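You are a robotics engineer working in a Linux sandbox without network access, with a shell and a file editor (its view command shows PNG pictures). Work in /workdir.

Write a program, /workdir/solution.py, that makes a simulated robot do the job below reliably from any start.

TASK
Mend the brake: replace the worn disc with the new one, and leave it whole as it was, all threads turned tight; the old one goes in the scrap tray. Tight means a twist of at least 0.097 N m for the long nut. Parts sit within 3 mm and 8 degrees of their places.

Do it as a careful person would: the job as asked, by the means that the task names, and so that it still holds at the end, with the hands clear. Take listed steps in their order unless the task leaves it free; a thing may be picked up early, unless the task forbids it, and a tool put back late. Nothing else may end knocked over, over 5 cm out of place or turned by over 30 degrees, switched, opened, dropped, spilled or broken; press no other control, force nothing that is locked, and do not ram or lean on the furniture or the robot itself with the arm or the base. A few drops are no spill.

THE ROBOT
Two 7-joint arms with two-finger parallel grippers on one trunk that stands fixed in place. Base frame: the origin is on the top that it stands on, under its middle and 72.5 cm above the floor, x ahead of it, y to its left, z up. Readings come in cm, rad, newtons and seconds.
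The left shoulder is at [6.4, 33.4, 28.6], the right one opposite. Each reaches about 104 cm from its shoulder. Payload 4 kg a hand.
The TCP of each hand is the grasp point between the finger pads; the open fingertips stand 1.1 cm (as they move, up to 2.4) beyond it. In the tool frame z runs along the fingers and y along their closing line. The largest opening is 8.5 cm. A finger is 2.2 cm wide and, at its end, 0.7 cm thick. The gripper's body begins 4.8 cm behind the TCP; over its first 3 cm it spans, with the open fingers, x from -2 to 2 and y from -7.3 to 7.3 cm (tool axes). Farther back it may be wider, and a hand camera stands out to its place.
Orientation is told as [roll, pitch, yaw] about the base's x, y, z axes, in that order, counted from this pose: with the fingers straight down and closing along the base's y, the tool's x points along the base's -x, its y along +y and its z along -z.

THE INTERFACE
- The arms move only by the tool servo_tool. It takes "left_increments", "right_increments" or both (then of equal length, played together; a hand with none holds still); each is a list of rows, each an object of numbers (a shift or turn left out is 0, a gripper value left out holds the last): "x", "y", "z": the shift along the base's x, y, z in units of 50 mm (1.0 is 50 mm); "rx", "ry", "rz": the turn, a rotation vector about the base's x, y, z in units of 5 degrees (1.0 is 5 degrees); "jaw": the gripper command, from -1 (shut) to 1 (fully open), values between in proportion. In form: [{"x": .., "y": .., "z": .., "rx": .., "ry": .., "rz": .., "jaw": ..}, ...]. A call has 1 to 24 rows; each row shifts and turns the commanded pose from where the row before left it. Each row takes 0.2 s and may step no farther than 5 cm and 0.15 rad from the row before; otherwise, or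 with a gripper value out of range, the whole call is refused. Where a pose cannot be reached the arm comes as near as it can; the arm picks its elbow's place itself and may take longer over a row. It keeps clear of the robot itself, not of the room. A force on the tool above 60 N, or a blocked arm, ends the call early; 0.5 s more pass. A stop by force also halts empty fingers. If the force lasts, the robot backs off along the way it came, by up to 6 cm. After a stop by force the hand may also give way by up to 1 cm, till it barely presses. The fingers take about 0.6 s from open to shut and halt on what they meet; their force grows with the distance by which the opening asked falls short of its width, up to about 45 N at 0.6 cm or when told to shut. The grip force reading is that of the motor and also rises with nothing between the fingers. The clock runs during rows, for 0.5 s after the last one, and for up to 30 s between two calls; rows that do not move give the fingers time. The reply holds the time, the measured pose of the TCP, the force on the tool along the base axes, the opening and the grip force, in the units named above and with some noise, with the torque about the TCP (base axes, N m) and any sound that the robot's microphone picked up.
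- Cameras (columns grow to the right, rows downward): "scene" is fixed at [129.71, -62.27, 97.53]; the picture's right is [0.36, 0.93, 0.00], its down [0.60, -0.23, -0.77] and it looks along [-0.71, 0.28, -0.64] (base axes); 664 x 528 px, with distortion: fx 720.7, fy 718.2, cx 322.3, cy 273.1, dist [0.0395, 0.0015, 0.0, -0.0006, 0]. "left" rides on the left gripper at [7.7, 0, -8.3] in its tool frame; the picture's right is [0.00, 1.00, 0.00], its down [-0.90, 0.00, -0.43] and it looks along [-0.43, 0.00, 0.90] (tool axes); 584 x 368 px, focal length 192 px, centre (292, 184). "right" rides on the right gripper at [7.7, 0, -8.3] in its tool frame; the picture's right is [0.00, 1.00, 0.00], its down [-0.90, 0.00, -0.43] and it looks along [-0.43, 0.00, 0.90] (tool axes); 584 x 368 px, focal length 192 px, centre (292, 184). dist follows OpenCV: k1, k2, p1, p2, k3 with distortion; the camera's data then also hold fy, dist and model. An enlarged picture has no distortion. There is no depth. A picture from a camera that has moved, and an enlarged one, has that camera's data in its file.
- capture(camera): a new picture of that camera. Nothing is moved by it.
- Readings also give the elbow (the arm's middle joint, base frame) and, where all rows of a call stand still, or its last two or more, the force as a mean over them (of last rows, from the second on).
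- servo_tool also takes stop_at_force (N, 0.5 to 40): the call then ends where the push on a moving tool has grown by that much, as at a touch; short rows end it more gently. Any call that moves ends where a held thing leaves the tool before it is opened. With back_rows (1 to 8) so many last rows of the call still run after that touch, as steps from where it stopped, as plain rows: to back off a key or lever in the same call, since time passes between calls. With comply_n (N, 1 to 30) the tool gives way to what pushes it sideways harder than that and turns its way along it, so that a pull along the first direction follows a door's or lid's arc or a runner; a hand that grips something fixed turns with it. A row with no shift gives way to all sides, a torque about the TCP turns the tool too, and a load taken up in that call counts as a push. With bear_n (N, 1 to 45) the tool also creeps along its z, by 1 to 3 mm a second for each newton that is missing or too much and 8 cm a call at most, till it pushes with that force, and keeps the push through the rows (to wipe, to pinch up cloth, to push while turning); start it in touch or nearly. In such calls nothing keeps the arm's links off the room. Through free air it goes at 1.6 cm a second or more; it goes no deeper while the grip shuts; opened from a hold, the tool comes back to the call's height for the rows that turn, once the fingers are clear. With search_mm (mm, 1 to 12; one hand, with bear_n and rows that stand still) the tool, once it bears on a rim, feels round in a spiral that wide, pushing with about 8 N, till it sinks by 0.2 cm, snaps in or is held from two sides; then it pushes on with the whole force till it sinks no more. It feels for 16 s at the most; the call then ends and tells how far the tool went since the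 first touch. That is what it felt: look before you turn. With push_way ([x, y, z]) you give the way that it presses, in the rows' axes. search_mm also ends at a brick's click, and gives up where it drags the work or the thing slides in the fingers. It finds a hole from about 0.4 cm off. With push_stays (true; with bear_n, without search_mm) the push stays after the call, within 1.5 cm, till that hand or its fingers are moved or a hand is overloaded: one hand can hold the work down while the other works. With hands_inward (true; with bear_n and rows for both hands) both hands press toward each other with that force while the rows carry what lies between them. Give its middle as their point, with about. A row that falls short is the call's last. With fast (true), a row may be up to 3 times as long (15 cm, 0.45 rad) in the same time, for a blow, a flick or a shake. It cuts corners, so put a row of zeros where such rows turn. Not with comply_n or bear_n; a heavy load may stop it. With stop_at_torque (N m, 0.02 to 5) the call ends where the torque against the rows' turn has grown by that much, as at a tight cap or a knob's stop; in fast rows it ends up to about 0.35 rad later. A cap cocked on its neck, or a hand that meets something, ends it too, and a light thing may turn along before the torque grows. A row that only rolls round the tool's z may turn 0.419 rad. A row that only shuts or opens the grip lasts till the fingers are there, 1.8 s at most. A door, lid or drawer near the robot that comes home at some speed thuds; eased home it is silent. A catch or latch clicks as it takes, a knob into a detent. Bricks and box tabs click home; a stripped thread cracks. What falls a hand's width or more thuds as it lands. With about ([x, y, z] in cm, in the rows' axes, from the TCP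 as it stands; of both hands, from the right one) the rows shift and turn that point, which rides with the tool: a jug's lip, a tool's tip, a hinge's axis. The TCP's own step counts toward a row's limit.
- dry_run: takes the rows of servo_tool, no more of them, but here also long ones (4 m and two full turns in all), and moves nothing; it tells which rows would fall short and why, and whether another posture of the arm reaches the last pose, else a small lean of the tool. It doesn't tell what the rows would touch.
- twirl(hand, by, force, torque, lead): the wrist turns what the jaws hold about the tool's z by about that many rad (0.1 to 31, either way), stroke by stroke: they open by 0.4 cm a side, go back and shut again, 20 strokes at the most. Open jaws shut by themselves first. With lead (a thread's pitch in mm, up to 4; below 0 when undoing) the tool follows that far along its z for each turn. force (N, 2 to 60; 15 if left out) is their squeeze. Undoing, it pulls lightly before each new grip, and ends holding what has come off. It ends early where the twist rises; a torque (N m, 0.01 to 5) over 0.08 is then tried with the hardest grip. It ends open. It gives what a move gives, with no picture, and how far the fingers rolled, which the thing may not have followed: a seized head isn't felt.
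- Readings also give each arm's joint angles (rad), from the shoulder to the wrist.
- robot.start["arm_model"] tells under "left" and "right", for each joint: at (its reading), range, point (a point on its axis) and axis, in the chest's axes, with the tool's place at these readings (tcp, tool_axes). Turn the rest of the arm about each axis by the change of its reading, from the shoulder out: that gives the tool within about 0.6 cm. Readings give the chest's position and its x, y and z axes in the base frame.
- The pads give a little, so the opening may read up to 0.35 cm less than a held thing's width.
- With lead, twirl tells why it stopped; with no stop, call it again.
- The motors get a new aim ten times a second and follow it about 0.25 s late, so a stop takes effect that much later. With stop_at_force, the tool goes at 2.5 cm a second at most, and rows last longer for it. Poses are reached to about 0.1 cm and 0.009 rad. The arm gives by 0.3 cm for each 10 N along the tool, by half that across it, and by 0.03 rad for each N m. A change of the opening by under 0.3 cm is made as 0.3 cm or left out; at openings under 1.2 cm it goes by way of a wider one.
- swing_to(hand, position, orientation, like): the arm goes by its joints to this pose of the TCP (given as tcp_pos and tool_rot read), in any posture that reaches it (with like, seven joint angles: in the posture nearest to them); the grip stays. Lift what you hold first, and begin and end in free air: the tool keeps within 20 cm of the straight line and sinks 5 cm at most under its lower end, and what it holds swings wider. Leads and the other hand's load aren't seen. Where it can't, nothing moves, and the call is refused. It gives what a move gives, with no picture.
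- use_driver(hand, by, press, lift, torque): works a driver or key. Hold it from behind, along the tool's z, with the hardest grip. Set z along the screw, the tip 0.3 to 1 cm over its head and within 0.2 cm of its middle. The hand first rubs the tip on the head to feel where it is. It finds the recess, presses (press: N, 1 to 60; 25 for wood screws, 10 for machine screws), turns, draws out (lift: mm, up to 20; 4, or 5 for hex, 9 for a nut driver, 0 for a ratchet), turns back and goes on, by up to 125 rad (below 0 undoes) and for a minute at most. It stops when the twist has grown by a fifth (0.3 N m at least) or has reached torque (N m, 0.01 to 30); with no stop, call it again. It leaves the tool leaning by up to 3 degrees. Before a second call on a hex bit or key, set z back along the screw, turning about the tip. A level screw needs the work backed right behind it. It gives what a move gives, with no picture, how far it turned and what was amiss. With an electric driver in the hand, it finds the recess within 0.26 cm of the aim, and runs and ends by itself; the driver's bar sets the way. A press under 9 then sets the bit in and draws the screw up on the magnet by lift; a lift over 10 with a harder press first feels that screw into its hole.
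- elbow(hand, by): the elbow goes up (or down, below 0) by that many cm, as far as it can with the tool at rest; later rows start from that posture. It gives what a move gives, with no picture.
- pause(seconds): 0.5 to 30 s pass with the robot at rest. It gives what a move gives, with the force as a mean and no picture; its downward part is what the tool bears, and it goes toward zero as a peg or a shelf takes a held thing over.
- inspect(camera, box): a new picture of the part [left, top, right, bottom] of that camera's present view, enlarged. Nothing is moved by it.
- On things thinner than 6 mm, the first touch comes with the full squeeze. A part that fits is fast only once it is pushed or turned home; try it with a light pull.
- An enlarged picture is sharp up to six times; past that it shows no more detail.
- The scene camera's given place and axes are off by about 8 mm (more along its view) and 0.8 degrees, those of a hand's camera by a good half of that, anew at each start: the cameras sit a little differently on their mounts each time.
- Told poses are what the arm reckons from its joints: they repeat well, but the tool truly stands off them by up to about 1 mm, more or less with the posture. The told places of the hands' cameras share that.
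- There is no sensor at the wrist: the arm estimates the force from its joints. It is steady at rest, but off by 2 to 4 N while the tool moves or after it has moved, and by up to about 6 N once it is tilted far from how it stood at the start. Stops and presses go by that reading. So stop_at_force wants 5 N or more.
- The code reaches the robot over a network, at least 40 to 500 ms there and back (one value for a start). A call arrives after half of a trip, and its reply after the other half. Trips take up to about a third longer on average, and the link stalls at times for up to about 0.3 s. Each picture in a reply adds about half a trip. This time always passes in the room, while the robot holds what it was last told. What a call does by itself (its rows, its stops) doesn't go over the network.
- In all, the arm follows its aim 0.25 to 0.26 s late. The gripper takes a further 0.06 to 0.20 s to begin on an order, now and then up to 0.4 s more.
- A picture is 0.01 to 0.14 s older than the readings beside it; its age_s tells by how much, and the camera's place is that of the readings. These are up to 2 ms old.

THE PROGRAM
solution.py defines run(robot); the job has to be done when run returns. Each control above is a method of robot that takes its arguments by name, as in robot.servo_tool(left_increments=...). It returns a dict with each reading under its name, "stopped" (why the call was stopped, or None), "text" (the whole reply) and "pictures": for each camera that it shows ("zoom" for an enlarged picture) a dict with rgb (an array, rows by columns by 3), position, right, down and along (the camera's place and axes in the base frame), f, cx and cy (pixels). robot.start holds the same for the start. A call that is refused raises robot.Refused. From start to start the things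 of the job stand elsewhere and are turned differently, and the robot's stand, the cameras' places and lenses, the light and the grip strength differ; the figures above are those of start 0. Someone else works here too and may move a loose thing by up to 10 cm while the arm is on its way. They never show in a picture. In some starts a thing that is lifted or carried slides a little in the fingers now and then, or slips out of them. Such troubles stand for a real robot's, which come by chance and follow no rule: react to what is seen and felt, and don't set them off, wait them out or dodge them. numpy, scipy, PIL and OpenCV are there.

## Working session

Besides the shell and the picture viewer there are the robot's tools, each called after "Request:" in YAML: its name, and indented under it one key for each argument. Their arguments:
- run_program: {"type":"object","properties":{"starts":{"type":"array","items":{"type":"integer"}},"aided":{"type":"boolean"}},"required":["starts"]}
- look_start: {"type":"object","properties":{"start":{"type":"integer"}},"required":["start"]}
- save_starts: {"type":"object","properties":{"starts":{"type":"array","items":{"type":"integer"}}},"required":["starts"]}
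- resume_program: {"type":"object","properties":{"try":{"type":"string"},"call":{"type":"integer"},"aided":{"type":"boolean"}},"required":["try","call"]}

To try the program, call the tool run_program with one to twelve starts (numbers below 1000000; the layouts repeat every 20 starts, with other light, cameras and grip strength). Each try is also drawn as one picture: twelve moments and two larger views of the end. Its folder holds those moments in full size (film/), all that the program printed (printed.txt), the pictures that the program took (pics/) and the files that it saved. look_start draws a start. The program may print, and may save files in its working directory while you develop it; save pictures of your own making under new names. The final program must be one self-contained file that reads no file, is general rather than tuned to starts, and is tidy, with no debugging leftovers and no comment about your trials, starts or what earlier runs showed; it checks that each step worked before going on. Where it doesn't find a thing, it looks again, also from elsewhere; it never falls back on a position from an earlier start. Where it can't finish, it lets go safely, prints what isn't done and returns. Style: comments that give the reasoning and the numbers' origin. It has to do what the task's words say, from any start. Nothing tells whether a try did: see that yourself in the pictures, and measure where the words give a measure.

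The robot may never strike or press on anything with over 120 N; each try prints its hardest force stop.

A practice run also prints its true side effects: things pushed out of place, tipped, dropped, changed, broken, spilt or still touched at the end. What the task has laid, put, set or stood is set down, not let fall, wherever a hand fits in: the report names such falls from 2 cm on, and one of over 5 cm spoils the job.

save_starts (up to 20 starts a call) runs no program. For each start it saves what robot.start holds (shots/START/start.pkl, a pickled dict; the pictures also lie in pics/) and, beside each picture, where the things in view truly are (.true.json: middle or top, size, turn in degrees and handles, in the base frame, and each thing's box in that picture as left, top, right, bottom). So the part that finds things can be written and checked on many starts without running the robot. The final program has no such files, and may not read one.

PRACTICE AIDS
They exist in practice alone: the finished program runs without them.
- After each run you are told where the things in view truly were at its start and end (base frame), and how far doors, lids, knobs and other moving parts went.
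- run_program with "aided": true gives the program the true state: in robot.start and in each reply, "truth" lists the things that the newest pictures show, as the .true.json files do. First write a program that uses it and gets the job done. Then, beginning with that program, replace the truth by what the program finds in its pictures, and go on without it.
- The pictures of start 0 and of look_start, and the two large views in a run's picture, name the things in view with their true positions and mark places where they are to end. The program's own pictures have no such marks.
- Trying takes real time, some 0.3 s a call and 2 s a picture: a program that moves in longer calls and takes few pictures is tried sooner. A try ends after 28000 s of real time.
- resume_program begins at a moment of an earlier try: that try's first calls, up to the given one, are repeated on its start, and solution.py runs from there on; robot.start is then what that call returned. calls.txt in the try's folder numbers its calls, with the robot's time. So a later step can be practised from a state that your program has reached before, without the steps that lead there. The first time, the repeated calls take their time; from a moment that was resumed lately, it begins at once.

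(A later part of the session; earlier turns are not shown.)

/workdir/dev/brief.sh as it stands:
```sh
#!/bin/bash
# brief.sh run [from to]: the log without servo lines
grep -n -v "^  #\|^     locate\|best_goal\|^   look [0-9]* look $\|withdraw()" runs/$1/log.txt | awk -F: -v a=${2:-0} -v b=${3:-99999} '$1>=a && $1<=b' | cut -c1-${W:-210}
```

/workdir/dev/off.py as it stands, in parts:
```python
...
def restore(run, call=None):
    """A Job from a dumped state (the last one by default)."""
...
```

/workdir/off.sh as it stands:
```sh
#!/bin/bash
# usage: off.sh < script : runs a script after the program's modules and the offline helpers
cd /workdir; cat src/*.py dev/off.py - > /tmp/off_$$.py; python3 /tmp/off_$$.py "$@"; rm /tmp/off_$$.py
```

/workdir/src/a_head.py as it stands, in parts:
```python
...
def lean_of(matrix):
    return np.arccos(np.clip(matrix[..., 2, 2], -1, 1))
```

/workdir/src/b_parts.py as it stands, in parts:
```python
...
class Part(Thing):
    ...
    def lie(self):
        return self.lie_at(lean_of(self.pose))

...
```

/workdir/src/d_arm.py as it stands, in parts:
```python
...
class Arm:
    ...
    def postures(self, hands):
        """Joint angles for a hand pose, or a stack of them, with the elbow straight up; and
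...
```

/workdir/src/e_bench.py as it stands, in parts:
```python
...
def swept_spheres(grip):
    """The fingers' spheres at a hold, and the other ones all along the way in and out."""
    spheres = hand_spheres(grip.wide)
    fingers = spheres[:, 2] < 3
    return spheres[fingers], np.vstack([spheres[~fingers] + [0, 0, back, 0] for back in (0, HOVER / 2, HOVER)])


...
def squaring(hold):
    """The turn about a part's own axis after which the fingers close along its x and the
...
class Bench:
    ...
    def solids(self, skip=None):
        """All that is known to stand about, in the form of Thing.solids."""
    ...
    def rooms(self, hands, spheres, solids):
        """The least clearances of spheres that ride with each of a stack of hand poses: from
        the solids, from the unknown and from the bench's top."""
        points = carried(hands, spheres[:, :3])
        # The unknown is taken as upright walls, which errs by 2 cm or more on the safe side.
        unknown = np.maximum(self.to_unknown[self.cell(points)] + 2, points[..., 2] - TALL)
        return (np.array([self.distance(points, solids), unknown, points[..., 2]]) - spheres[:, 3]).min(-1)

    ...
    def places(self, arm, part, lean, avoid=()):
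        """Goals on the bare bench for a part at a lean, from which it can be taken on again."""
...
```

View /workdir/runs/039_start321/film.png

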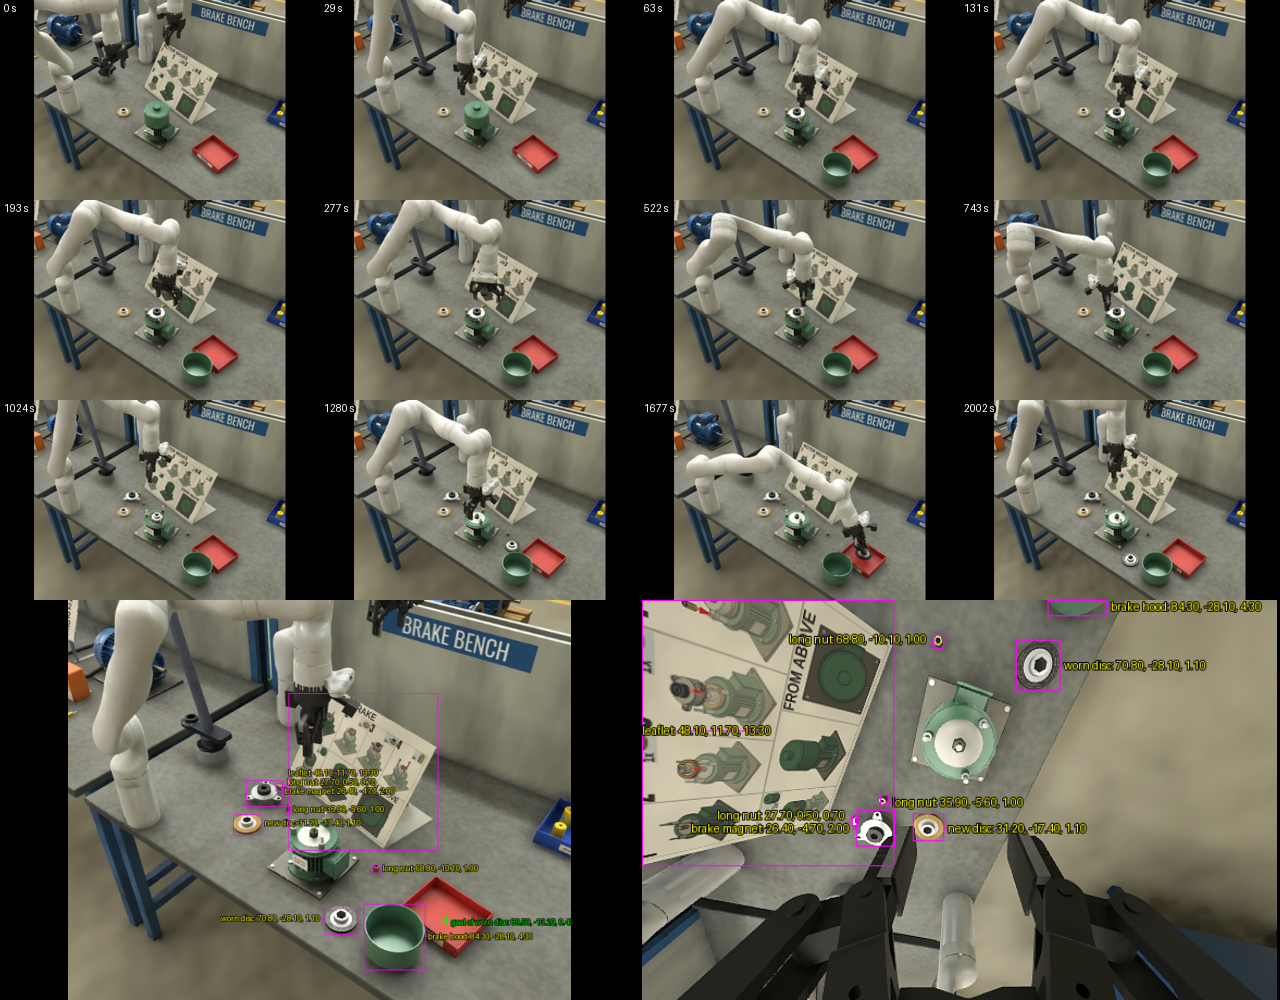

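```bash
cd /workdir; sed -n '336,396p' runs/039_start321/log.txt | cut -c1-260; grep -c . runs/039_start3*/log.txt; tail -qn1 runs/039_start3*/log.txt; nproc
```

```text
 check_grasp worn disc 0.99/0.99 fit [1.01,-0.01,-3.47]@[164.1,19.5,-5.4] was [0.95,0.0,-3.35]@[164.1,19.4,-5.3] 
 best_goal() -> [83.28,-12.77,0.4]@[-14.0,0.0,0.0] 
  #177 1393s travel<_chaos_travel<bring n9  p[82.99,-12.85,11.8] r[0.002,0.355,-3.128] F[2.2,-1.2,-1.1] o3.4 q[0.3,1.1,0.1,0.6,-0.0,1.1,-0.3]  
   look 77 check_grasp [('disc', (83.3, -12.8, 9.4), -134.0, 1)]
 check_grasp worn disc 0.93/0.97 fit [0.98,-0.12,-3.39]@[164.3,20.2,-5.3] was [0.95,-0.0,-3.35]@[164.1,19.4,-5.3] 
   look 78 look 
     locate ([87.4,-12.87,-0.0]@[-8.2,0.0,0.0],0.45)
 best_goal() -> None 
 TROUBLE in scrap the tray is out of reach with this hold
STATE recover 179
  #180 1397s rise<lift<free_hand n5  p[83.05,-12.79,13.35] r[0.002,0.357,-3.126] F[1.8,-1.5,-0.6] o3.4 q[0.3,1.1,0.1,0.6,-0.0,1.1,-0.3]  
   look 79 check_grasp [('disc', (83.3, -12.8, 10.8), -134.0, 1)]
 check_grasp worn disc 0.92/0.94 fit [1.01,-0.1,-3.43]@[164.2,20.5,-5.5] was [0.95,-0.0,-3.35]@[164.1,19.4,-5.3] 
 best_goal() -> [71.83,-22.1,0.0]@[-45.0,0.0,0.0] 
  #182 1401s travel<_chaos_travel<bring n10  p[71.63,-22.03,7.76] r[0.002,0.349,2.62] F[1.7,-0.3,-0.2] o3.4 q[0.5,0.9,0.3,1.3,-0.0,0.7,-0.8]  
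   look 80 check_grasp [('disc', (71.8, -22.1, 5.3), -165.0, 1)]
 check_grasp worn disc 0.88/0.88 fit [0.99,-0.06,-3.35]@[164.1,19.5,-5.2] was [0.95,-0.0,-3.35]@[164.1,19.4,-5.3] 
  #184 1403s go<set_down<park n1  p[71.61,-22.0,7.25] r[0.002,0.349,2.62] F[3.4,-0.3,-0.9] o3.4 q[0.5,0.9,0.3,1.3,-0.0,0.7,-0.8]  
  #185 1406s lower<set_down<park n18 {'stop_at_force': 6.0} p[71.66,-22.02,3.57] r[0.003,0.349,2.622] F[1.1,0.9,1.4] o3.4 q[0.5,1.0,0.3,1.3,-0.0,0.6,-0.8] stopped in row 13 (right hand): the force on the tool changed by as much as was asked; the commanded pose
  #186 1408s lower<set_down<park n9 {'stop_at_force': 6.0} p[71.66,-22.0,3.56] r[0.003,0.349,2.62] F[0.6,0.7,-0.5] o3.4 q[0.5,1.0,0.3,1.3,-0.0,0.6,-0.8] stopped in row 4 (right hand): the force on the tool changed by as much as was asked; the commanded pose no
  #187 1409s jaw<let_go<set_down n1  p[71.64,-22.01,3.55] r[0.003,0.349,2.622] F[0.5,0.3,-1.2] o4.96 q[0.5,1.0,0.3,1.3,-0.0,0.6,-0.8]  
  #188 1411s go<let_go<set_down n6  p[70.15,-21.14,8.29] r[0.004,0.351,2.62] F[2.9,-0.6,1.2] o4.96 q[0.5,0.9,0.4,1.3,-0.0,0.7,-0.8]  
 set_down() -> True 
   look 81 look [('disc', (71.9, -22.1, 1.1), -165.0, 0)]
     locate ([71.84,-22.07,-0.0]@[-45.7,0.0,0.0],0.91)
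 park() -> True 
  #190 1417s travel<_chaos_travel<withdraw n17  p[54.88,-18.08,37.97] r[0.004,0.003,-2.854] F[4.0,-1.0,0.5] o4.96 q[0.3,0.5,0.1,1.0,-0.0,1.7,0.0]  
 withdraw() -> None 
 recover() -> None 
 best_hold(worn disc) -> ([71.84,-22.07,-0.0]@[-45.7,0.0,0.0],.,[-0.24,-0.42,3.54]@[-120.0,25.0,0.0]) 
  #191 1421s travel<_chaos_travel<approach n17  p[69.28,-22.68,8.04] r[0.0,0.438,-2.895] F[3.4,-2.7,1.3] o4.96 q[0.1,0.8,-0.0,1.6,-0.1,0.3,0.2]  
   look 82 look 
     locate ([71.83,-22.06,-0.0]@[-45.1,0.0,0.0],0.92)
  #193 1424s go<approach<pick n1  p[70.17,-22.53,6.31] r[0.0,0.44,-2.887] F[2.8,0.9,0.7] o4.96 q[0.1,0.8,-0.0,1.6,-0.1,0.3,0.2]  
  #194 1427s lower<approach<pick n9 {'stop_at_force': 6.0} p[71.37,-22.11,3.49] r[0.0,0.438,-2.887] F[2.4,-1.2,0.6] o4.96 q[0.1,0.9,-0.0,1.5,-0.1,0.3,0.2]  
  #195 1428s jaw<pick<take n1  p[71.37,-22.15,3.6] r[0.002,0.44,-2.885] F[2.2,-2.1,3.0] o3.4 q[0.1,0.9,-0.0,1.5,-0.1,0.3,0.2]  
 pick(worn disc) -> True 
  #196 1430s rise<lift<take n5  p[71.33,-22.18,5.02] r[0.0,0.438,-2.887] F[2.3,-0.1,0.8] o3.4 q[0.1,0.9,-0.0,1.5,-0.1,0.3,0.2]  
   look 83 check_grasp [('disc', (71.8, -22.0, 2.5), -165.0, 0)]
 check_grasp worn disc 0.93/0.95 fit [1.11,-0.06,-3.48]@[118.4,12.8,-23.1] was [1.11,-0.0,-3.45]@[117.8,12.5,-22.1] 
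 best_goal() -> [87.46,-12.91,0.34]@[-38.1,-2.8,-4.7] 
  #198 1434s travel<_chaos_travel<bring n12  p[87.03,-12.75,11.94] r[0.096,0.394,-2.733] F[3.4,-0.6,-0.2] o3.4 q[0.3,1.2,0.1,0.4,-0.0,1.1,0.1]  
   look 84 check_grasp [('disc', (87.5, -12.8, 9.4), -158.0, 6), ('sleeve', (100.4, 29.0, 2.9), -116.0, 0)]
 check_grasp worn disc 0.88/0.91 fit [1.02,-0.05,-3.43]@[117.3,13.1,-23.1] was [1.11,-0.0,-3.45]@[117.8,12.5,-22.1] 
   look 85 look 
     locate ([89.46,-13.27,-0.06]@[-10.9,-0.3,-5.5],0.62)
 best_goal() -> [89.72,-13.19,-0.16]@[-40.0,-8.1,-0.5] 
  #201 1438s travel<_chaos_travel<bring n2  p[88.9,-12.95,11.33] r[0.15,0.503,-2.733] F[2.3,-2.6,-0.3] o3.4 q[0.3,1.2,0.1,0.6,-0.0,0.9,0.1]  
   look 86 check_grasp [('disc', (89.7, -13.1, 8.9), -160.0, 8)]
 check_grasp worn disc 0.86/0.86 fit [1.06,-0.02,-3.48]@[117.8,12.5,-22.1] was [1.11,0.0,-3.45]@[117.8,12.5,-22.1] 
   look 87 look [('disc', (89.7, -13.1, 8.8), -160.0, 8)]
     locate ([89.78,-13.22,-0.55]@[-10.0,-6.8,-4.5],0.95)
  #204 1441s travel<_chaos_travel<bring n3  p[88.89,-12.98,8.28] r[0.149,0.504,-2.735] F[2.8,-0.9,0.8] o3.4 q[0.3,1.2,0.1,0.6,-0.0,0.8,0.1]  
   look 88 check_grasp [('disc', (89.6, -13.1, 5.8), -160.0, 8)]
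 check_grasp worn disc 0.91/0.91 fit [1.08,-0.03,-3.48]@[117.8,12.5,-22.1] was [1.11,0.0,-3.45]@[117.8,12.5,-22.1] 
  #206 1443s go<set_down<scrap n1  p[88.91,-12.98,7.67] r[0.149,0.503,-2.735] F[2.5,-1.8,-0.3] o3.4 q[0.3,1.2,0.1,0.6,-0.0,0.8,0.1]  
  #207 1446s lower<set_down<scrap n20 {'stop_at_force': 6.0} p[88.97,-12.94,4.39] r[0.149,0.503,-2.735] F[2.3,-1.6,1.8] o3.4 q[0.3,1.3,0.1,0.6,-0.0,0.7,0.1] stopped in row 12 (right hand): the force on the tool changed by as much as was asked; the commanded po
  #208 1448s lower<set_down<scrap n11 {'stop_at_force': 6.0} p[88.98,-12.99,4.39] r[0.148,0.504,-2.737] F[4.4,-1.4,1.8] o3.4 q[0.3,1.3,0.1,0.6,-0.0,0.7,0.1] stopped in row 4 (right hand): the force on the tool changed by as much as was asked; the commanded pos
  #209 1450s rise<set_down<scrap n6  p[88.9,-12.98,7.77] r[0.149,0.503,-2.735] F[3.5,-1.5,-0.7] o3.4 q[0.3,1.2,0.1,0.6,-0.0,0.8,0.1]  
 set_down() -> False 
 TROUBLE in scrap the worn disc doesn't reach the tray's floor
runs/039_start320/log.txt:961
runs/039_start321/log.txt:845
runs/039_start323/log.txt:538
runs/039_start326/log.txt:730
runs/039_start327/log.txt:1023
runs/039_start328/log.txt:3008
runs/039_start331/log.txt:534
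runs/039_start332/log.txt:775
runs/039_start334/log.txt:439
runs/039_start335/log.txt:602
runs/039_start337/log.txt:562
runs/039_start339/log.txt:580
cpu 327.695651542
cpu 611.999349475
cpu 77.426165176
cpu 1348.34547125
cpu 783.884658415
cpu 10801.110361571
cpu 203.49805258
cpu 3617.077536527
cpu 68.070639618
cpu 840.654254332
cpu 196.47064901
cpu 84.218939206
2
```

```bash
cd /workdir; F='check_grasp .* fit\|pick(\|take_off\|best_hold\|identify.*False\|set_down() -> True\|park() ->'; echo 323; W=170 dev/brief.sh 039_start323 | grep -v "$F" | sed -n '/STEP 8/,$p'; echo 335;  W=170 dev/brief.sh 039_start335 | grep -v "$F" | grep -A12 "CHAOS hood\|STEP 12"
```

```text
323
253:STEP 8 fit the magnet
264:   look 42 check_grasp [('magnet', (18.5, -8.0, 3.5), 15.0, 0)]
267:CHAOS magnet [32.67,-10.41,13.95]@[7.5,0.0,0.1]
269: TROUBLE in put_on the magnet slipped out of the fingers
270:STATE recover 152
274:   look 43 look [('magnet', (22.0, -14.5, 2.0), -10.0, 0), ('nut', (15.4, -20.3, 0.7), 163.0, 90)]
283: take_bearings(magnet) -> None [21.89,-15.57,0.02]@[-10.1,-0.0,0.4]
285: hunt(magnet) -> None [21.89,-15.57,0.02]@[-10.1,-0.0,0.4]
291: hunt(long nut 1) -> None [30.85,-7.88,0.0]@[30.2,0.0,0.0]
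306: take_bearings(long nut 2) -> None [15.79,-19.49,0.95]@[-19.2,-2.0,99.5]
308: hunt(long nut 2) -> None [15.79,-19.49,0.95]@[-19.2,-2.0,99.5]
321:   look 53 look [('nut', (15.4, -20.7, 0.7), 164.0, 90)]
333: best_drag(long nut 2) -> ([15.87,-20.14,4.2]@[-165.0,-30.0,0.0],.) 
335:   look 54 look [('nut', (15.9, -21.2, 0.7), 167.0, 90)]
337: drag(long nut 2) -> None 
338: shift(long nut 2) -> None 
339: recover() -> None 
351:   look 56 check_grasp [('magnet', (22.1, -14.6, 3.4), -10.0, 0)]
354:CHAOS magnet [30.44,-14.4,13.9]@[-6.1,0.0,0.2]
356: TROUBLE in put_on the magnet slipped out of the fingers
357:STATE recover 195
361:   look 57 look [('magnet', (29.3, -13.3, 2.0), -8.0, 0)]
370: take_bearings(magnet) -> None [29.21,-14.38,0.03]@[-7.5,0.2,0.4]
372: hunt(magnet) -> None [29.21,-14.38,0.03]@[-7.5,0.2,0.4]
383: take_bearings(long nut 1) -> None [30.86,-7.88,0.12]@[-29.5,-0.1,0.4]
385: hunt(long nut 1) -> None [30.86,-7.88,0.12]@[30.5,-0.4,0.1]
390: best_drag(long nut 2) -> ([16.37,-20.93,4.2]@[-135.0,-30.0,0.0],.) 
403:   look 64 look [('nut', (15.4, -20.2, 0.7), -5.0, 90)]
415: take_bearings(long nut 2) -> None [15.55,-19.25,0.85]@[-5.4,0.7,94.4]
417: hunt(long nut 2) -> None [15.55,-19.25,0.85]@[-5.4,0.7,94.4]
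418: drag(long nut 2) -> None 
419: shift(long nut 2) -> None 
420: recover() -> None 
431:   look 68 check_grasp [('magnet', (29.4, -13.4, 3.4), -8.0, 0)]
435:   look 69 check_grasp [('magnet', (45.0, -17.0, 20.0), 0.0, 0)]
445: put_on(magnet) -> None 
446:STEP 9 fit the long nut 1
447:STATE step 239
458:   look 72 check_grasp [('nut', (30.9, -8.0, 2.5), -149.0, 1)]
462:   look 73 check_grasp [('nut', (45.1, -13.1, 18.7), -117.0, 1)]
474:   look 74 look [('nut', (45.0, -13.0, 14.3), -138.0, 0)]
476: put_on(long nut 1) -> None 
477:STEP 10 fit the long nut 2
485: best_drag(long nut 2) -> ([15.69,-20.01,4.1]@[-135.0,-30.0,0.0],.) 
498:   look 76 look [('nut', (15.8, -19.3, 0.7), -3.0, 90)]
502: hunt(long nut 2) -> None [15.82,-20.32,0.63]@[177.4,0.0,90.0]
503: drag(long nut 2) -> None 
504: shift(long nut 2) -> None 
518:   look 79 check_grasp [('nut', (15.9, -19.3, 2.1), -2.0, 90)]
522: TROUBLE in park there is no free place on the bench for the long nut 2
523: TROUBLE in shift there is no free place on the bench for the long nut 2
524: TROUBLE in put_on there is no free place on the bench for the long nut 2
525:STATE finish 278
527:   look 80 check_grasp [('nut', (15.8, -19.3, 3.6), -2.0, 90)]
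531: TROUBLE in park there is no free place on the bench for the long nut 2
538:cpu 77.426165176
335
37:CHAOS hood [24.2,-1.64,14.53]@[12.7,-0.0,-0.0]
39: TROUBLE in set_down the hood slipped out of the fingers
40: TROUBLE in park the hood slipped out of the fingers
42:STATE recover 22
46:   look 8 look [('magnet', (17.0, -15.0, 13.3), 90.0, 0), ('nut', (13.0, -15.0, 14.4), 90.0, 0), ('nut', (20.5, -19.3, 14.4), 90.0, 0), ('nut', (20.5, -10.7, 14.4), 90
54: take_bearings(hood) -> None [27.06,4.55,8.57]@[-0.0,0.6,179.6]
56: hunt(hood) -> None [27.06,4.55,8.57]@[-0.0,0.6,179.6]
57: recover() -> None 
59:STEP 2 take off the long nut 1
61:   look 11 uncover 
79:   look 13 check_grasp [('nut', (20.5, -10.6, 17.1), 121.0, 0)]
84:   look 14 check_grasp [('nut', (28.8, -28.1, 5.2), -60.0, 0)]
92:   look 15 look [('nut', (28.8, -28.0, 1.0), -60.0, 0)]
--
593:STEP 12 fit the hood
594:STATE step 333
598: TROUBLE in put_on the hood is out of reach
599:STATE finish 333
602:cpu 840.654254332
```

View /workdir/runs/039_start323/film.png

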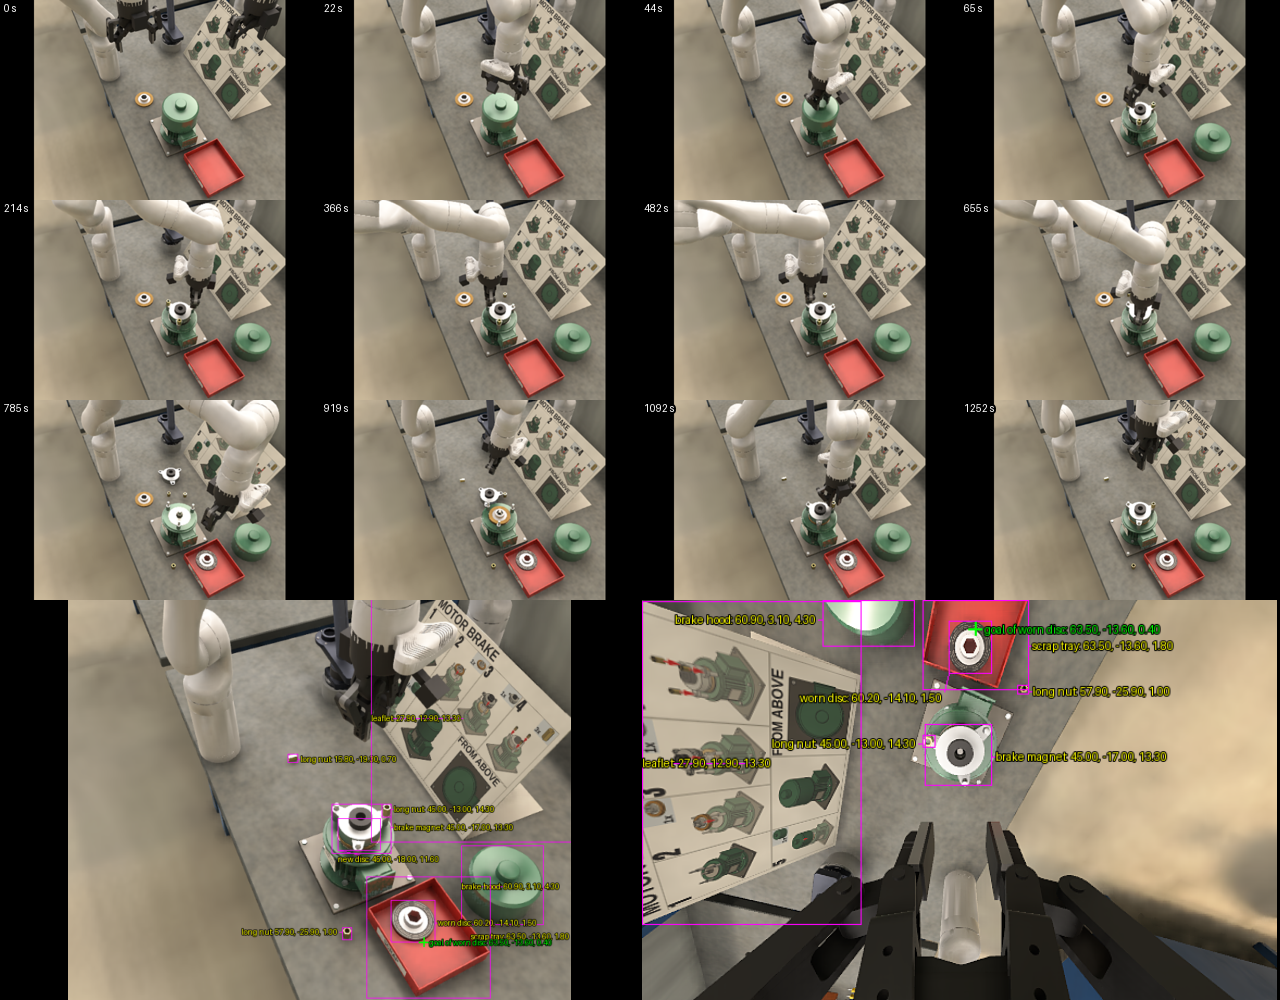

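```bash
cd /workdir; sed -n '485,524p' runs/039_start323/log.txt | cut -c1-250; sed -n '390,402p' runs/039_start323/log.txt | cut -c1-250;  W=170 dev/brief.sh 039_start335 | grep -n "hood" | grep -v "identify.*False" | cut -c1-200 | tail -22
```

```text
 best_drag(long nut 2) -> ([15.69,-20.01,4.1]@[-135.0,-30.0,0.0],.) 
  #259 1210s travel<_chaos_travel<approach n20  p[17.43,-18.25,8.48] r[0.0,-0.524,-2.353] F[0.6,-0.5,0.5] o0.0 q[0.9,0.6,0.0,2.2,-0.1,0.9,-0.0]  
   look 75 look 
     locate ([15.64,-19.14,0.85]@[-8.2,0.7,94.4],0.75)
  #261 1211s go<approach<drag n1  p[16.86,-18.91,6.76] r[0.0,-0.522,-2.4] F[1.8,-0.5,0.3] o0.0 q[0.9,0.6,0.0,2.2,-0.1,0.8,-0.0]  
  #262 1214s lower<approach<drag n9 {'stop_at_force': 6.0} p[15.73,-19.92,4.14] r[-0.002,-0.522,-2.4] F[1.6,-0.3,0.9] o0.0 q[0.8,0.7,0.0,2.3,-0.1,0.7,-0.0]  
  #263 1215s lower<drag<shift n6 {'stop_at_force': 6.0} p[15.78,-19.89,3.9] r[-0.002,-0.52,-2.4] F[1.0,-0.4,1.9] o0.0 q[0.8,0.7,0.0,2.3,-0.1,0.7,-0.0] stopped in row 4 (right hand): the force on the tool changed by as much as was asked; the commanded
  #264 1216s lower<drag<shift n6 {'stop_at_force': 6.0} p[15.8,-19.87,3.9] r[-0.002,-0.52,-2.4] F[1.5,-0.3,1.4] o0.0 q[0.8,0.7,0.0,2.3,-0.1,0.7,-0.0] stopped in row 4 (right hand): the force on the tool changed by as much as was asked; the commanded 
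  #265 1219s press<drag<shift n10 {'push_way': [0,0,-1],'bear_n': 6.0} p[17.76,-16.42,2.85] r[0.0,-0.524,-2.4] F[0.6,-1.2,0.1] o0.0 q[0.9,0.7,0.0,2.2,-0.1,0.8,-0.0]  
  #266 1220s rise<drag<shift n2  p[17.75,-16.4,3.88] r[0.0,-0.522,-2.402] F[1.8,-1.2,-2.8] o0.0 q[0.9,0.7,0.0,2.2,-0.1,0.8,-0.0]  
  #267 1221s jaw<let_go<drag n1  p[17.74,-16.4,3.85] r[0.0,-0.524,-2.402] F[1.9,-1.3,-2.9] o0.0 q[0.9,0.7,0.0,2.2,-0.1,0.8,-0.0]  
  #268 1223s go<let_go<drag n6  p[19.63,-14.71,8.22] r[0.0,-0.522,-2.401] F[0.4,-2.0,-1.4] o0.0 q[0.9,0.6,0.0,2.1,-0.1,1.0,-0.0]  
  #269 1226s travel<_chaos_travel<viewpoints n12  p[23.86,-8.85,28.01] r[-0.002,-0.004,-2.213] F[0.0,-1.5,-0.2] o8.47 q[0.9,0.0,-0.0,1.9,-0.0,1.2,0.0]  
   look 76 look [('nut', (15.8, -19.3, 0.7), -3.0, 90)]
   look 77 look 
     locate_ credible [15.82,-20.32,0.63]@[177.4,0.0,90.0] 0.71 True
 identify(long nut 2) -> True [ 15.5 -20.1   1. ] [15.82,-20.32,0.63]@[177.4,0.0,90.0] mounted False
 hunt(long nut 2) -> None [15.82,-20.32,0.63]@[177.4,0.0,90.0]
 drag(long nut 2) -> None 
 shift(long nut 2) -> None 
 best_hold(long nut 2) -> None 
 pick(long nut 2) -> False 
 best_hold(long nut 2) -> None 
 pick(long nut 2) -> False 
 best_hold(long nut 2) -> ([15.91,-18.33,0.63]@[-2.6,0.0,90.0],.,[0.7,2.13,1.0]@[150.0,0.0,90.0]) 
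  #272 1231s travel<_chaos_travel<approach n13  p[19.04,-19.43,7.06] r[0.0,-0.525,3.095] F[2.5,-1.5,1.6] o3.12 q[0.5,0.6,0.2,2.3,-0.4,0.8,-0.1]  
   look 78 look 
     locate ([15.99,-18.33,0.63]@[-2.6,0.0,90.0],0.92)
  #274 1232s go<approach<pick n1  p[18.15,-19.4,5.32] r[0.0,-0.525,3.095] F[1.5,-1.2,-0.1] o3.12 q[0.5,0.6,0.1,2.3,-0.4,0.7,-0.0]  
  #275 1235s lower<approach<pick n9 {'stop_at_force': 6.0} p[16.63,-19.37,2.75] r[0.0,-0.525,3.096] F[2.0,-0.2,1.3] o3.12 q[0.5,0.7,0.1,2.4,-0.5,0.6,0.0]  
  #276 1236s jaw<pick<<genexpr> n1  p[16.63,-19.37,2.75] r[0.0,-0.525,3.095] F[2.0,-0.2,1.2] o1.99 q[0.5,0.7,0.1,2.4,-0.5,0.6,0.0]  
 pick(long nut 2) -> True 
  #277 1237s rise<lift<shift n5  p[16.68,-19.36,4.21] r[0.0,-0.524,3.096] F[2.6,-1.1,-1.9] o1.99 q[0.5,0.6,0.1,2.4,-0.5,0.7,-0.0]  
   look 79 check_grasp [('nut', (15.9, -19.3, 2.1), -2.0, 90)]
 check_grasp long nut 2 0.95/0.96 fit [-0.54,-0.87,-1.93]@[180.0,-29.6,90.7] was [-0.47,-1.0,-2.18]@[-180.0,-30.1,90.0] 
 best_goal() -> None 
 best_goal() -> None 
 TROUBLE in park there is no free place on the bench for the long nut 2
 TROUBLE in shift there is no free place on the bench for the long nut 2
 TROUBLE in put_on there is no free place on the bench for the long nut 2
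 best_drag(long nut 2) -> ([16.37,-20.93,4.2]@[-135.0,-30.0,0.0],.) 
  #209 958s travel<_chaos_travel<approach n15  p[18.11,-19.17,8.45] r[0.007,-0.527,-2.358] F[1.6,-0.9,-0.1] o0.0 q[0.6,0.6,-0.4,2.2,0.2,0.9,-0.3]  
   look 63 look 
     locate ([15.73,-22.1,0.62]@[161.7,2.0,80.5],0.76)
  #211 959s go<approach<drag n1  p[17.27,-19.8,6.71] r[0.007,-0.525,-2.313] F[1.2,-1.8,-0.8] o0.0 q[0.6,0.6,-0.4,2.2,0.2,0.8,-0.3]  
  #212 961s lower<approach<drag n9 {'stop_at_force': 6.0} p[16.22,-20.88,4.19] r[0.007,-0.525,-2.313] F[0.4,-0.2,-0.8] o0.0 q[0.6,0.7,-0.3,2.3,0.3,0.7,-0.3]  
  #213 963s lower<drag<shift n6 {'stop_at_force': 6.0} p[16.3,-20.8,3.92] r[0.007,-0.524,-2.313] F[-0.5,-1.0,0.4] o0.0 q[0.6,0.7,-0.3,2.3,0.3,0.7,-0.3] stopped in row 4 (right hand): the force on the tool changed by as much as was asked; the commande
  #214 964s lower<drag<shift n5 {'stop_at_force': 6.0} p[16.31,-20.81,3.92] r[0.0,-0.522,-2.309] F[-1.5,-0.3,0.3] o0.0 q[0.6,0.7,-0.3,2.3,0.3,0.7,-0.3] stopped in row 4 (right hand): the force on the tool changed by as much as was asked; the commande
  #215 967s press<drag<shift n10 {'push_way': [0,0,-1],'bear_n': 6.0} p[13.47,-18.1,3.27] r[0.002,-0.522,-2.307] F[2.3,-1.5,-2.5] o0.0 q[0.7,0.7,-0.4,2.3,0.2,0.7,-0.4]  
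  #216 968s rise<drag<shift n2  p[13.46,-18.07,4.27] r[0.0,-0.522,-2.309] F[0.9,-1.0,-2.4] o0.0 q[0.7,0.7,-0.4,2.3,0.2,0.7,-0.4]  
  #217 969s jaw<let_go<drag n1  p[13.46,-18.08,4.25] r[0.0,-0.522,-2.309] F[1.0,-0.9,-2.4] o0.0 q[0.7,0.7,-0.4,2.3,0.2,0.7,-0.4]  
  #218 970s go<let_go<drag n6  p[15.15,-16.21,8.65] r[0.0,-0.522,-2.309] F[0.0,-1.5,-1.9] o0.0 q[0.7,0.6,-0.4,2.2,0.1,0.9,-0.3]  
  #219 974s travel<_chaos_travel<viewpoints n13  p[25.45,-10.05,28.01] r[0.002,0.002,-2.272] F[-1.5,-0.2,0.0] o8.52 q[0.4,0.0,-0.4,1.9,0.0,1.2,-0.0]  
15:35: check_grasp hood 0.98/0.98 fit [0.02,0.05,-9.37]@[-104.9,-0.1,-0.1] was [0.03,-0.0,-9.36]@[-104.9,-0.1,-0.1] 
16:37:CHAOS hood [24.2,-1.64,14.53]@[12.7,-0.0,-0.0]
17:39: TROUBLE in set_down the hood slipped out of the fingers
18:40: TROUBLE in park the hood slipped out of the fingers
19:41: TROUBLE in take_off the hood slipped out of the fingers
22:54: take_bearings(hood) -> None [27.06,4.55,8.57]@[-0.0,0.6,179.6]
24:56: hunt(hood) -> None [27.06,4.55,8.57]@[-0.0,0.6,179.6]
26:58: take_off(hood) -> None 
113:290:   look 45 look [('magnet', (22.0, 13.6, 3.5), 158.0, 38), ('hood', (27.1, 4.6, 4.3), -106.0, 180), ('disc', (17.9, 21.3, 1.5), 129.0, 0), ('tray', (16.8, 23.6, 1.8),
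119:309: hunt(hood) -> None [27.11,4.45,8.55]@[0.0,0.0,180.0]
135:347:   look 55 look [('magnet', (25.2, 12.4, 2.0), 77.0, 0), ('hood', (-294.4, -261.6, -66.2), -157.0, 90)]
136:348:   look 56 look [('hood', (-475.4, -336.8, -66.2), -158.0, 90)]
138:350:   look 57 look [('hood', (-694.1, -427.0, -66.2), 32.0, 90)]
149:396: take_bearings(hood) -> None None
171:454: take_bearings(hood) -> None [18.09,-14.9,3.5]@[-125.5,2.0,-1.2]
172:455: identify(hood) -> True [ 17.8 -12.6   4.3] [18.09,-14.9,3.5]@[180.0,0.2,-2.4] mounted True
173:456: hunt(hood) -> None [18.09,-14.9,3.5]@[180.0,0.2,-2.4]
218:593:STEP 12 fit the hood
220:595: best_hold(hood) -> None 
221:596: pick(hood) -> False 
222:597: TROUBLE in take_off the hood is out of reach
223:598: TROUBLE in put_on the hood is out of reach
```

```bash
cd /workdir; sed -n '283,348p' runs/039_start335/log.txt | grep -v "locate\|identify.*False\|look .* look $" | cut -c1-270; ./off.sh <<'E'
job = restore('039_start323', 278); b, arm = job.bench, job.arm
part = job.nuts[1]; arm.holding = part; arm.lie = part.lies[1]; arm.grip = arm.lie.grips[2]
print(arm.grasp, part.pose)
for lean in arm.lie.aims:
    g = b.places(arm, part, lean); print(lean, len(g.poses), np.isfinite(g.merits).sum())
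    hold = np.linalg.inv(arm.grasp); H = g.poses @ squaring(hold) @ hold
    print(np.degrees(lean_of(H)).round()[:3], H[0, 2, 3], arm.postures(H)[1].sum())
    for S in swept_spheres(arm.grip): print(b.rooms(H, S, b.solids(skip=part) + b.stand).max(1))
E
```

```text
CHAOS magnet [21.39,11.62,12.0]@[27.0,-0.1,-0.1]
  #166 849s _chaos_travel<bring<put_on n19  p[21.4,11.51,17.09] r[0.003,-0.003,2.309] F[0.5,0.0,-0.6] o0.0 q[0.7,0.1,-0.3,2.2,0.0,0.8,-0.2]  
 TROUBLE in put_on the magnet slipped out of the fingers
STATE recover 166
  #167 853s travel<_chaos_travel<withdraw n18  p[17.72,-15.06,37.93] r[0.002,-0.002,1.814] F[-0.8,0.5,-0.1] o0.0 q[1.1,0.5,-0.4,1.0,0.2,1.7,-0.1]  
 withdraw() -> None 
  #168 857s travel<_chaos_travel<viewpoints n15  p[23.44,8.66,27.97] r[0.003,0.004,2.192] F[-0.6,-2.1,0.7] o8.51 q[0.7,0.0,-0.3,1.9,0.0,1.2,0.0]  
   look 45 look [('magnet', (22.0, 13.6, 3.5), 158.0, 38), ('hood', (27.1, 4.6, 4.3), -106.0, 180), ('disc', (17.9, 21.3, 1.5), 129.0, 0), ('tray', (16.8, 23.6, 1.8), 113.0, 0)]
  #171 890s travel<_chaos_travel<viewpoints n2  p[25.86,10.61,27.96] r[0.005,0.002,2.293] F[-1.2,-2.5,-0.8] o8.51 q[0.6,0.0,-0.2,1.9,0.0,1.2,0.0]  
  #172 894s travel<_chaos_travel<viewpoints n12  p[25.86,10.57,27.95] r[0.004,-0.004,-2.684] F[0.9,-2.6,-1.2] o8.51 q[0.6,0.0,-0.2,1.9,0.0,1.2,-1.3]  
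   look 47 look [('magnet', (22.0, 13.5, 3.4), 157.0, 37)]
 take_bearings(magnet) -> None [21.99,15.38,2.32]@[29.7,-5.1,37.3]
 hunt(magnet) -> None [21.99,15.38,2.32]@[29.7,-5.1,37.3]
  #174 897s travel<_chaos_travel<viewpoints n13  p[27.01,4.46,27.96] r[0.003,-0.002,2.206] F[-1.0,0.0,-0.7] o8.51 q[0.6,0.2,-0.4,1.8,0.1,1.2,-0.1]  
 hunt(hood) -> None [27.11,4.45,8.55]@[0.0,0.0,180.0]
  #177 903s travel<_chaos_travel<viewpoints n5  p[26.61,11.22,27.91] r[0.003,0.005,2.33] F[-0.3,-2.2,-1.4] o8.51 q[0.5,0.0,-0.3,1.9,0.0,1.2,0.0]  
  #180 915s travel<_chaos_travel<viewpoints n1  p[27.34,11.94,27.91] r[0.003,0.004,2.363] F[-0.2,-2.6,-1.1] o8.51 q[0.5,0.0,-0.3,1.9,0.0,1.2,0.0]  
  #181 918s travel<_chaos_travel<viewpoints n12  p[27.29,11.94,27.93] r[0.005,0.0,-2.618] F[0.1,-1.2,-0.6] o8.51 q[0.5,0.0,-0.3,1.9,0.0,1.2,-1.3]  
   look 52 look [('disc', (17.9, 21.4, 1.5), 129.0, 0)]
 take_bearings(worn disc) -> None [17.83,21.29,0.28]@[9.2,-0.3,0.1]
 hunt(worn disc) -> None [17.83,21.29,0.28]@[9.2,-0.3,0.1]
 best_hold(magnet) -> ([21.99,15.38,2.32]@[29.7,-5.1,37.3],.,[0.0,0.46,5.22]@[90.0,25.0,-0.0]) 
  #183 922s travel<_chaos_travel<approach n15  p[23.11,11.61,11.57] r[-0.091,-0.218,2.11] F[-0.3,-1.5,-0.6] o5.62 q[0.7,0.4,-0.4,2.1,0.3,0.9,-0.3]  
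   look 53 look [('tray', (16.8, 23.7, 1.8), 113.0, 0)]
  #185 925s go<approach<pick n1  p[23.14,12.02,9.63] r[-0.091,-0.218,2.103] F[-0.7,-0.9,0.6] o5.62 q[0.7,0.5,-0.4,2.2,0.3,0.8,-0.3]  
  #186 927s lower<approach<pick n9 {'stop_at_force': 6.0} p[23.15,12.74,6.75] r[-0.091,-0.218,2.103] F[0.2,-0.7,-0.1] o5.62 q[0.7,0.5,-0.3,2.2,0.4,0.7,-0.3]  
  #187 928s jaw<pick<<genexpr> n1  p[23.14,12.74,6.74] r[-0.091,-0.217,2.103] F[0.1,-0.4,-0.4] o3.95 q[0.7,0.5,-0.3,2.2,0.4,0.7,-0.3]  
 pick(magnet) -> True 
  #188 930s rise<lift<shift n5  p[23.16,12.77,8.2] r[-0.089,-0.214,2.103] F[-1.1,-2.3,-8.7] o3.95 q[0.7,0.5,-0.3,2.2,0.4,0.7,-0.3]  
   look 54 check_grasp [('magnet', (22.1, 13.5, 4.9), 156.0, 33)]
 check_grasp magnet 0.34/0.50 fit [3.36,0.12,-3.17]@[-90.6,4.6,60.1] was [1.73,-0.0,-4.93]@[-90.3,-0.1,24.8] 
 best_goal() -> [20.76,-42.08,0.0]@[-30.2,0.0,0.0] 
CHAOS magnet [20.4,-11.76,19.92]@[0.2,-2.6,18.5]
  #190 938s _chaos_travel<bring<set_down n23  p[20.21,-12.9,24.99] r[-0.046,0.11,1.58] F[0.0,-1.1,-0.4] o0.0 q[0.9,0.4,-0.6,1.6,0.3,1.1,0.0]  ['heard: thud, thud, thud']
 TROUBLE in set_down the magnet slipped out of the fingers
 TROUBLE in park the magnet slipped out of the fingers
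 TROUBLE in shift the magnet slipped out of the fingers
 TROUBLE in recover the magnet slipped out of the fingers
STATE recover 190
  #191 940s travel<_chaos_travel<withdraw n9  p[17.73,-15.09,37.94] r[0.005,0.004,1.807] F[0.7,-0.5,0.3] o0.0 q[1.0,0.5,-0.5,1.0,0.2,1.7,-0.2]  
 withdraw() -> None 
  #192 943s travel<_chaos_travel<viewpoints n8  p[20.38,-12.3,27.95] r[0.003,-0.005,1.871] F[1.3,-1.8,0.6] o8.51 q[0.9,0.5,-0.5,1.4,0.2,1.3,-0.2]  
   look 55 look [('magnet', (25.2, 12.4, 2.0), 77.0, 0), ('hood', (-294.4, -261.6, -66.2), -157.0, 90)]
   look 56 look [('hood', (-475.4, -336.8, -66.2), -158.0, 90)]
[[-0.865  0.501 -0.001 -0.466]
 [-0.001  0.     1.    -1.   ]
 [ 0.501  0.865  0.    -2.18 ]
 [ 0.     0.     0.     1.   ]] [[  0.999  -0.     -0.046  15.989]
 [ -0.046  -0.     -0.999 -18.33 ]
 [ -0.      1.     -0.      0.63 ]
 [  0.      0.      0.      1.   ]]
0.0 240 132
[90. 90. 90.] 1.0004765632795154 135
[13.294 24.035 -2.349]
[ 8.665 25.4   -6.097]
1.5707963267948966 240 12
[30. 30. 30.] 2.7499999999999973 139
[13.086 22.256  0.358]
[ 8.972 20.9    3.546]
```

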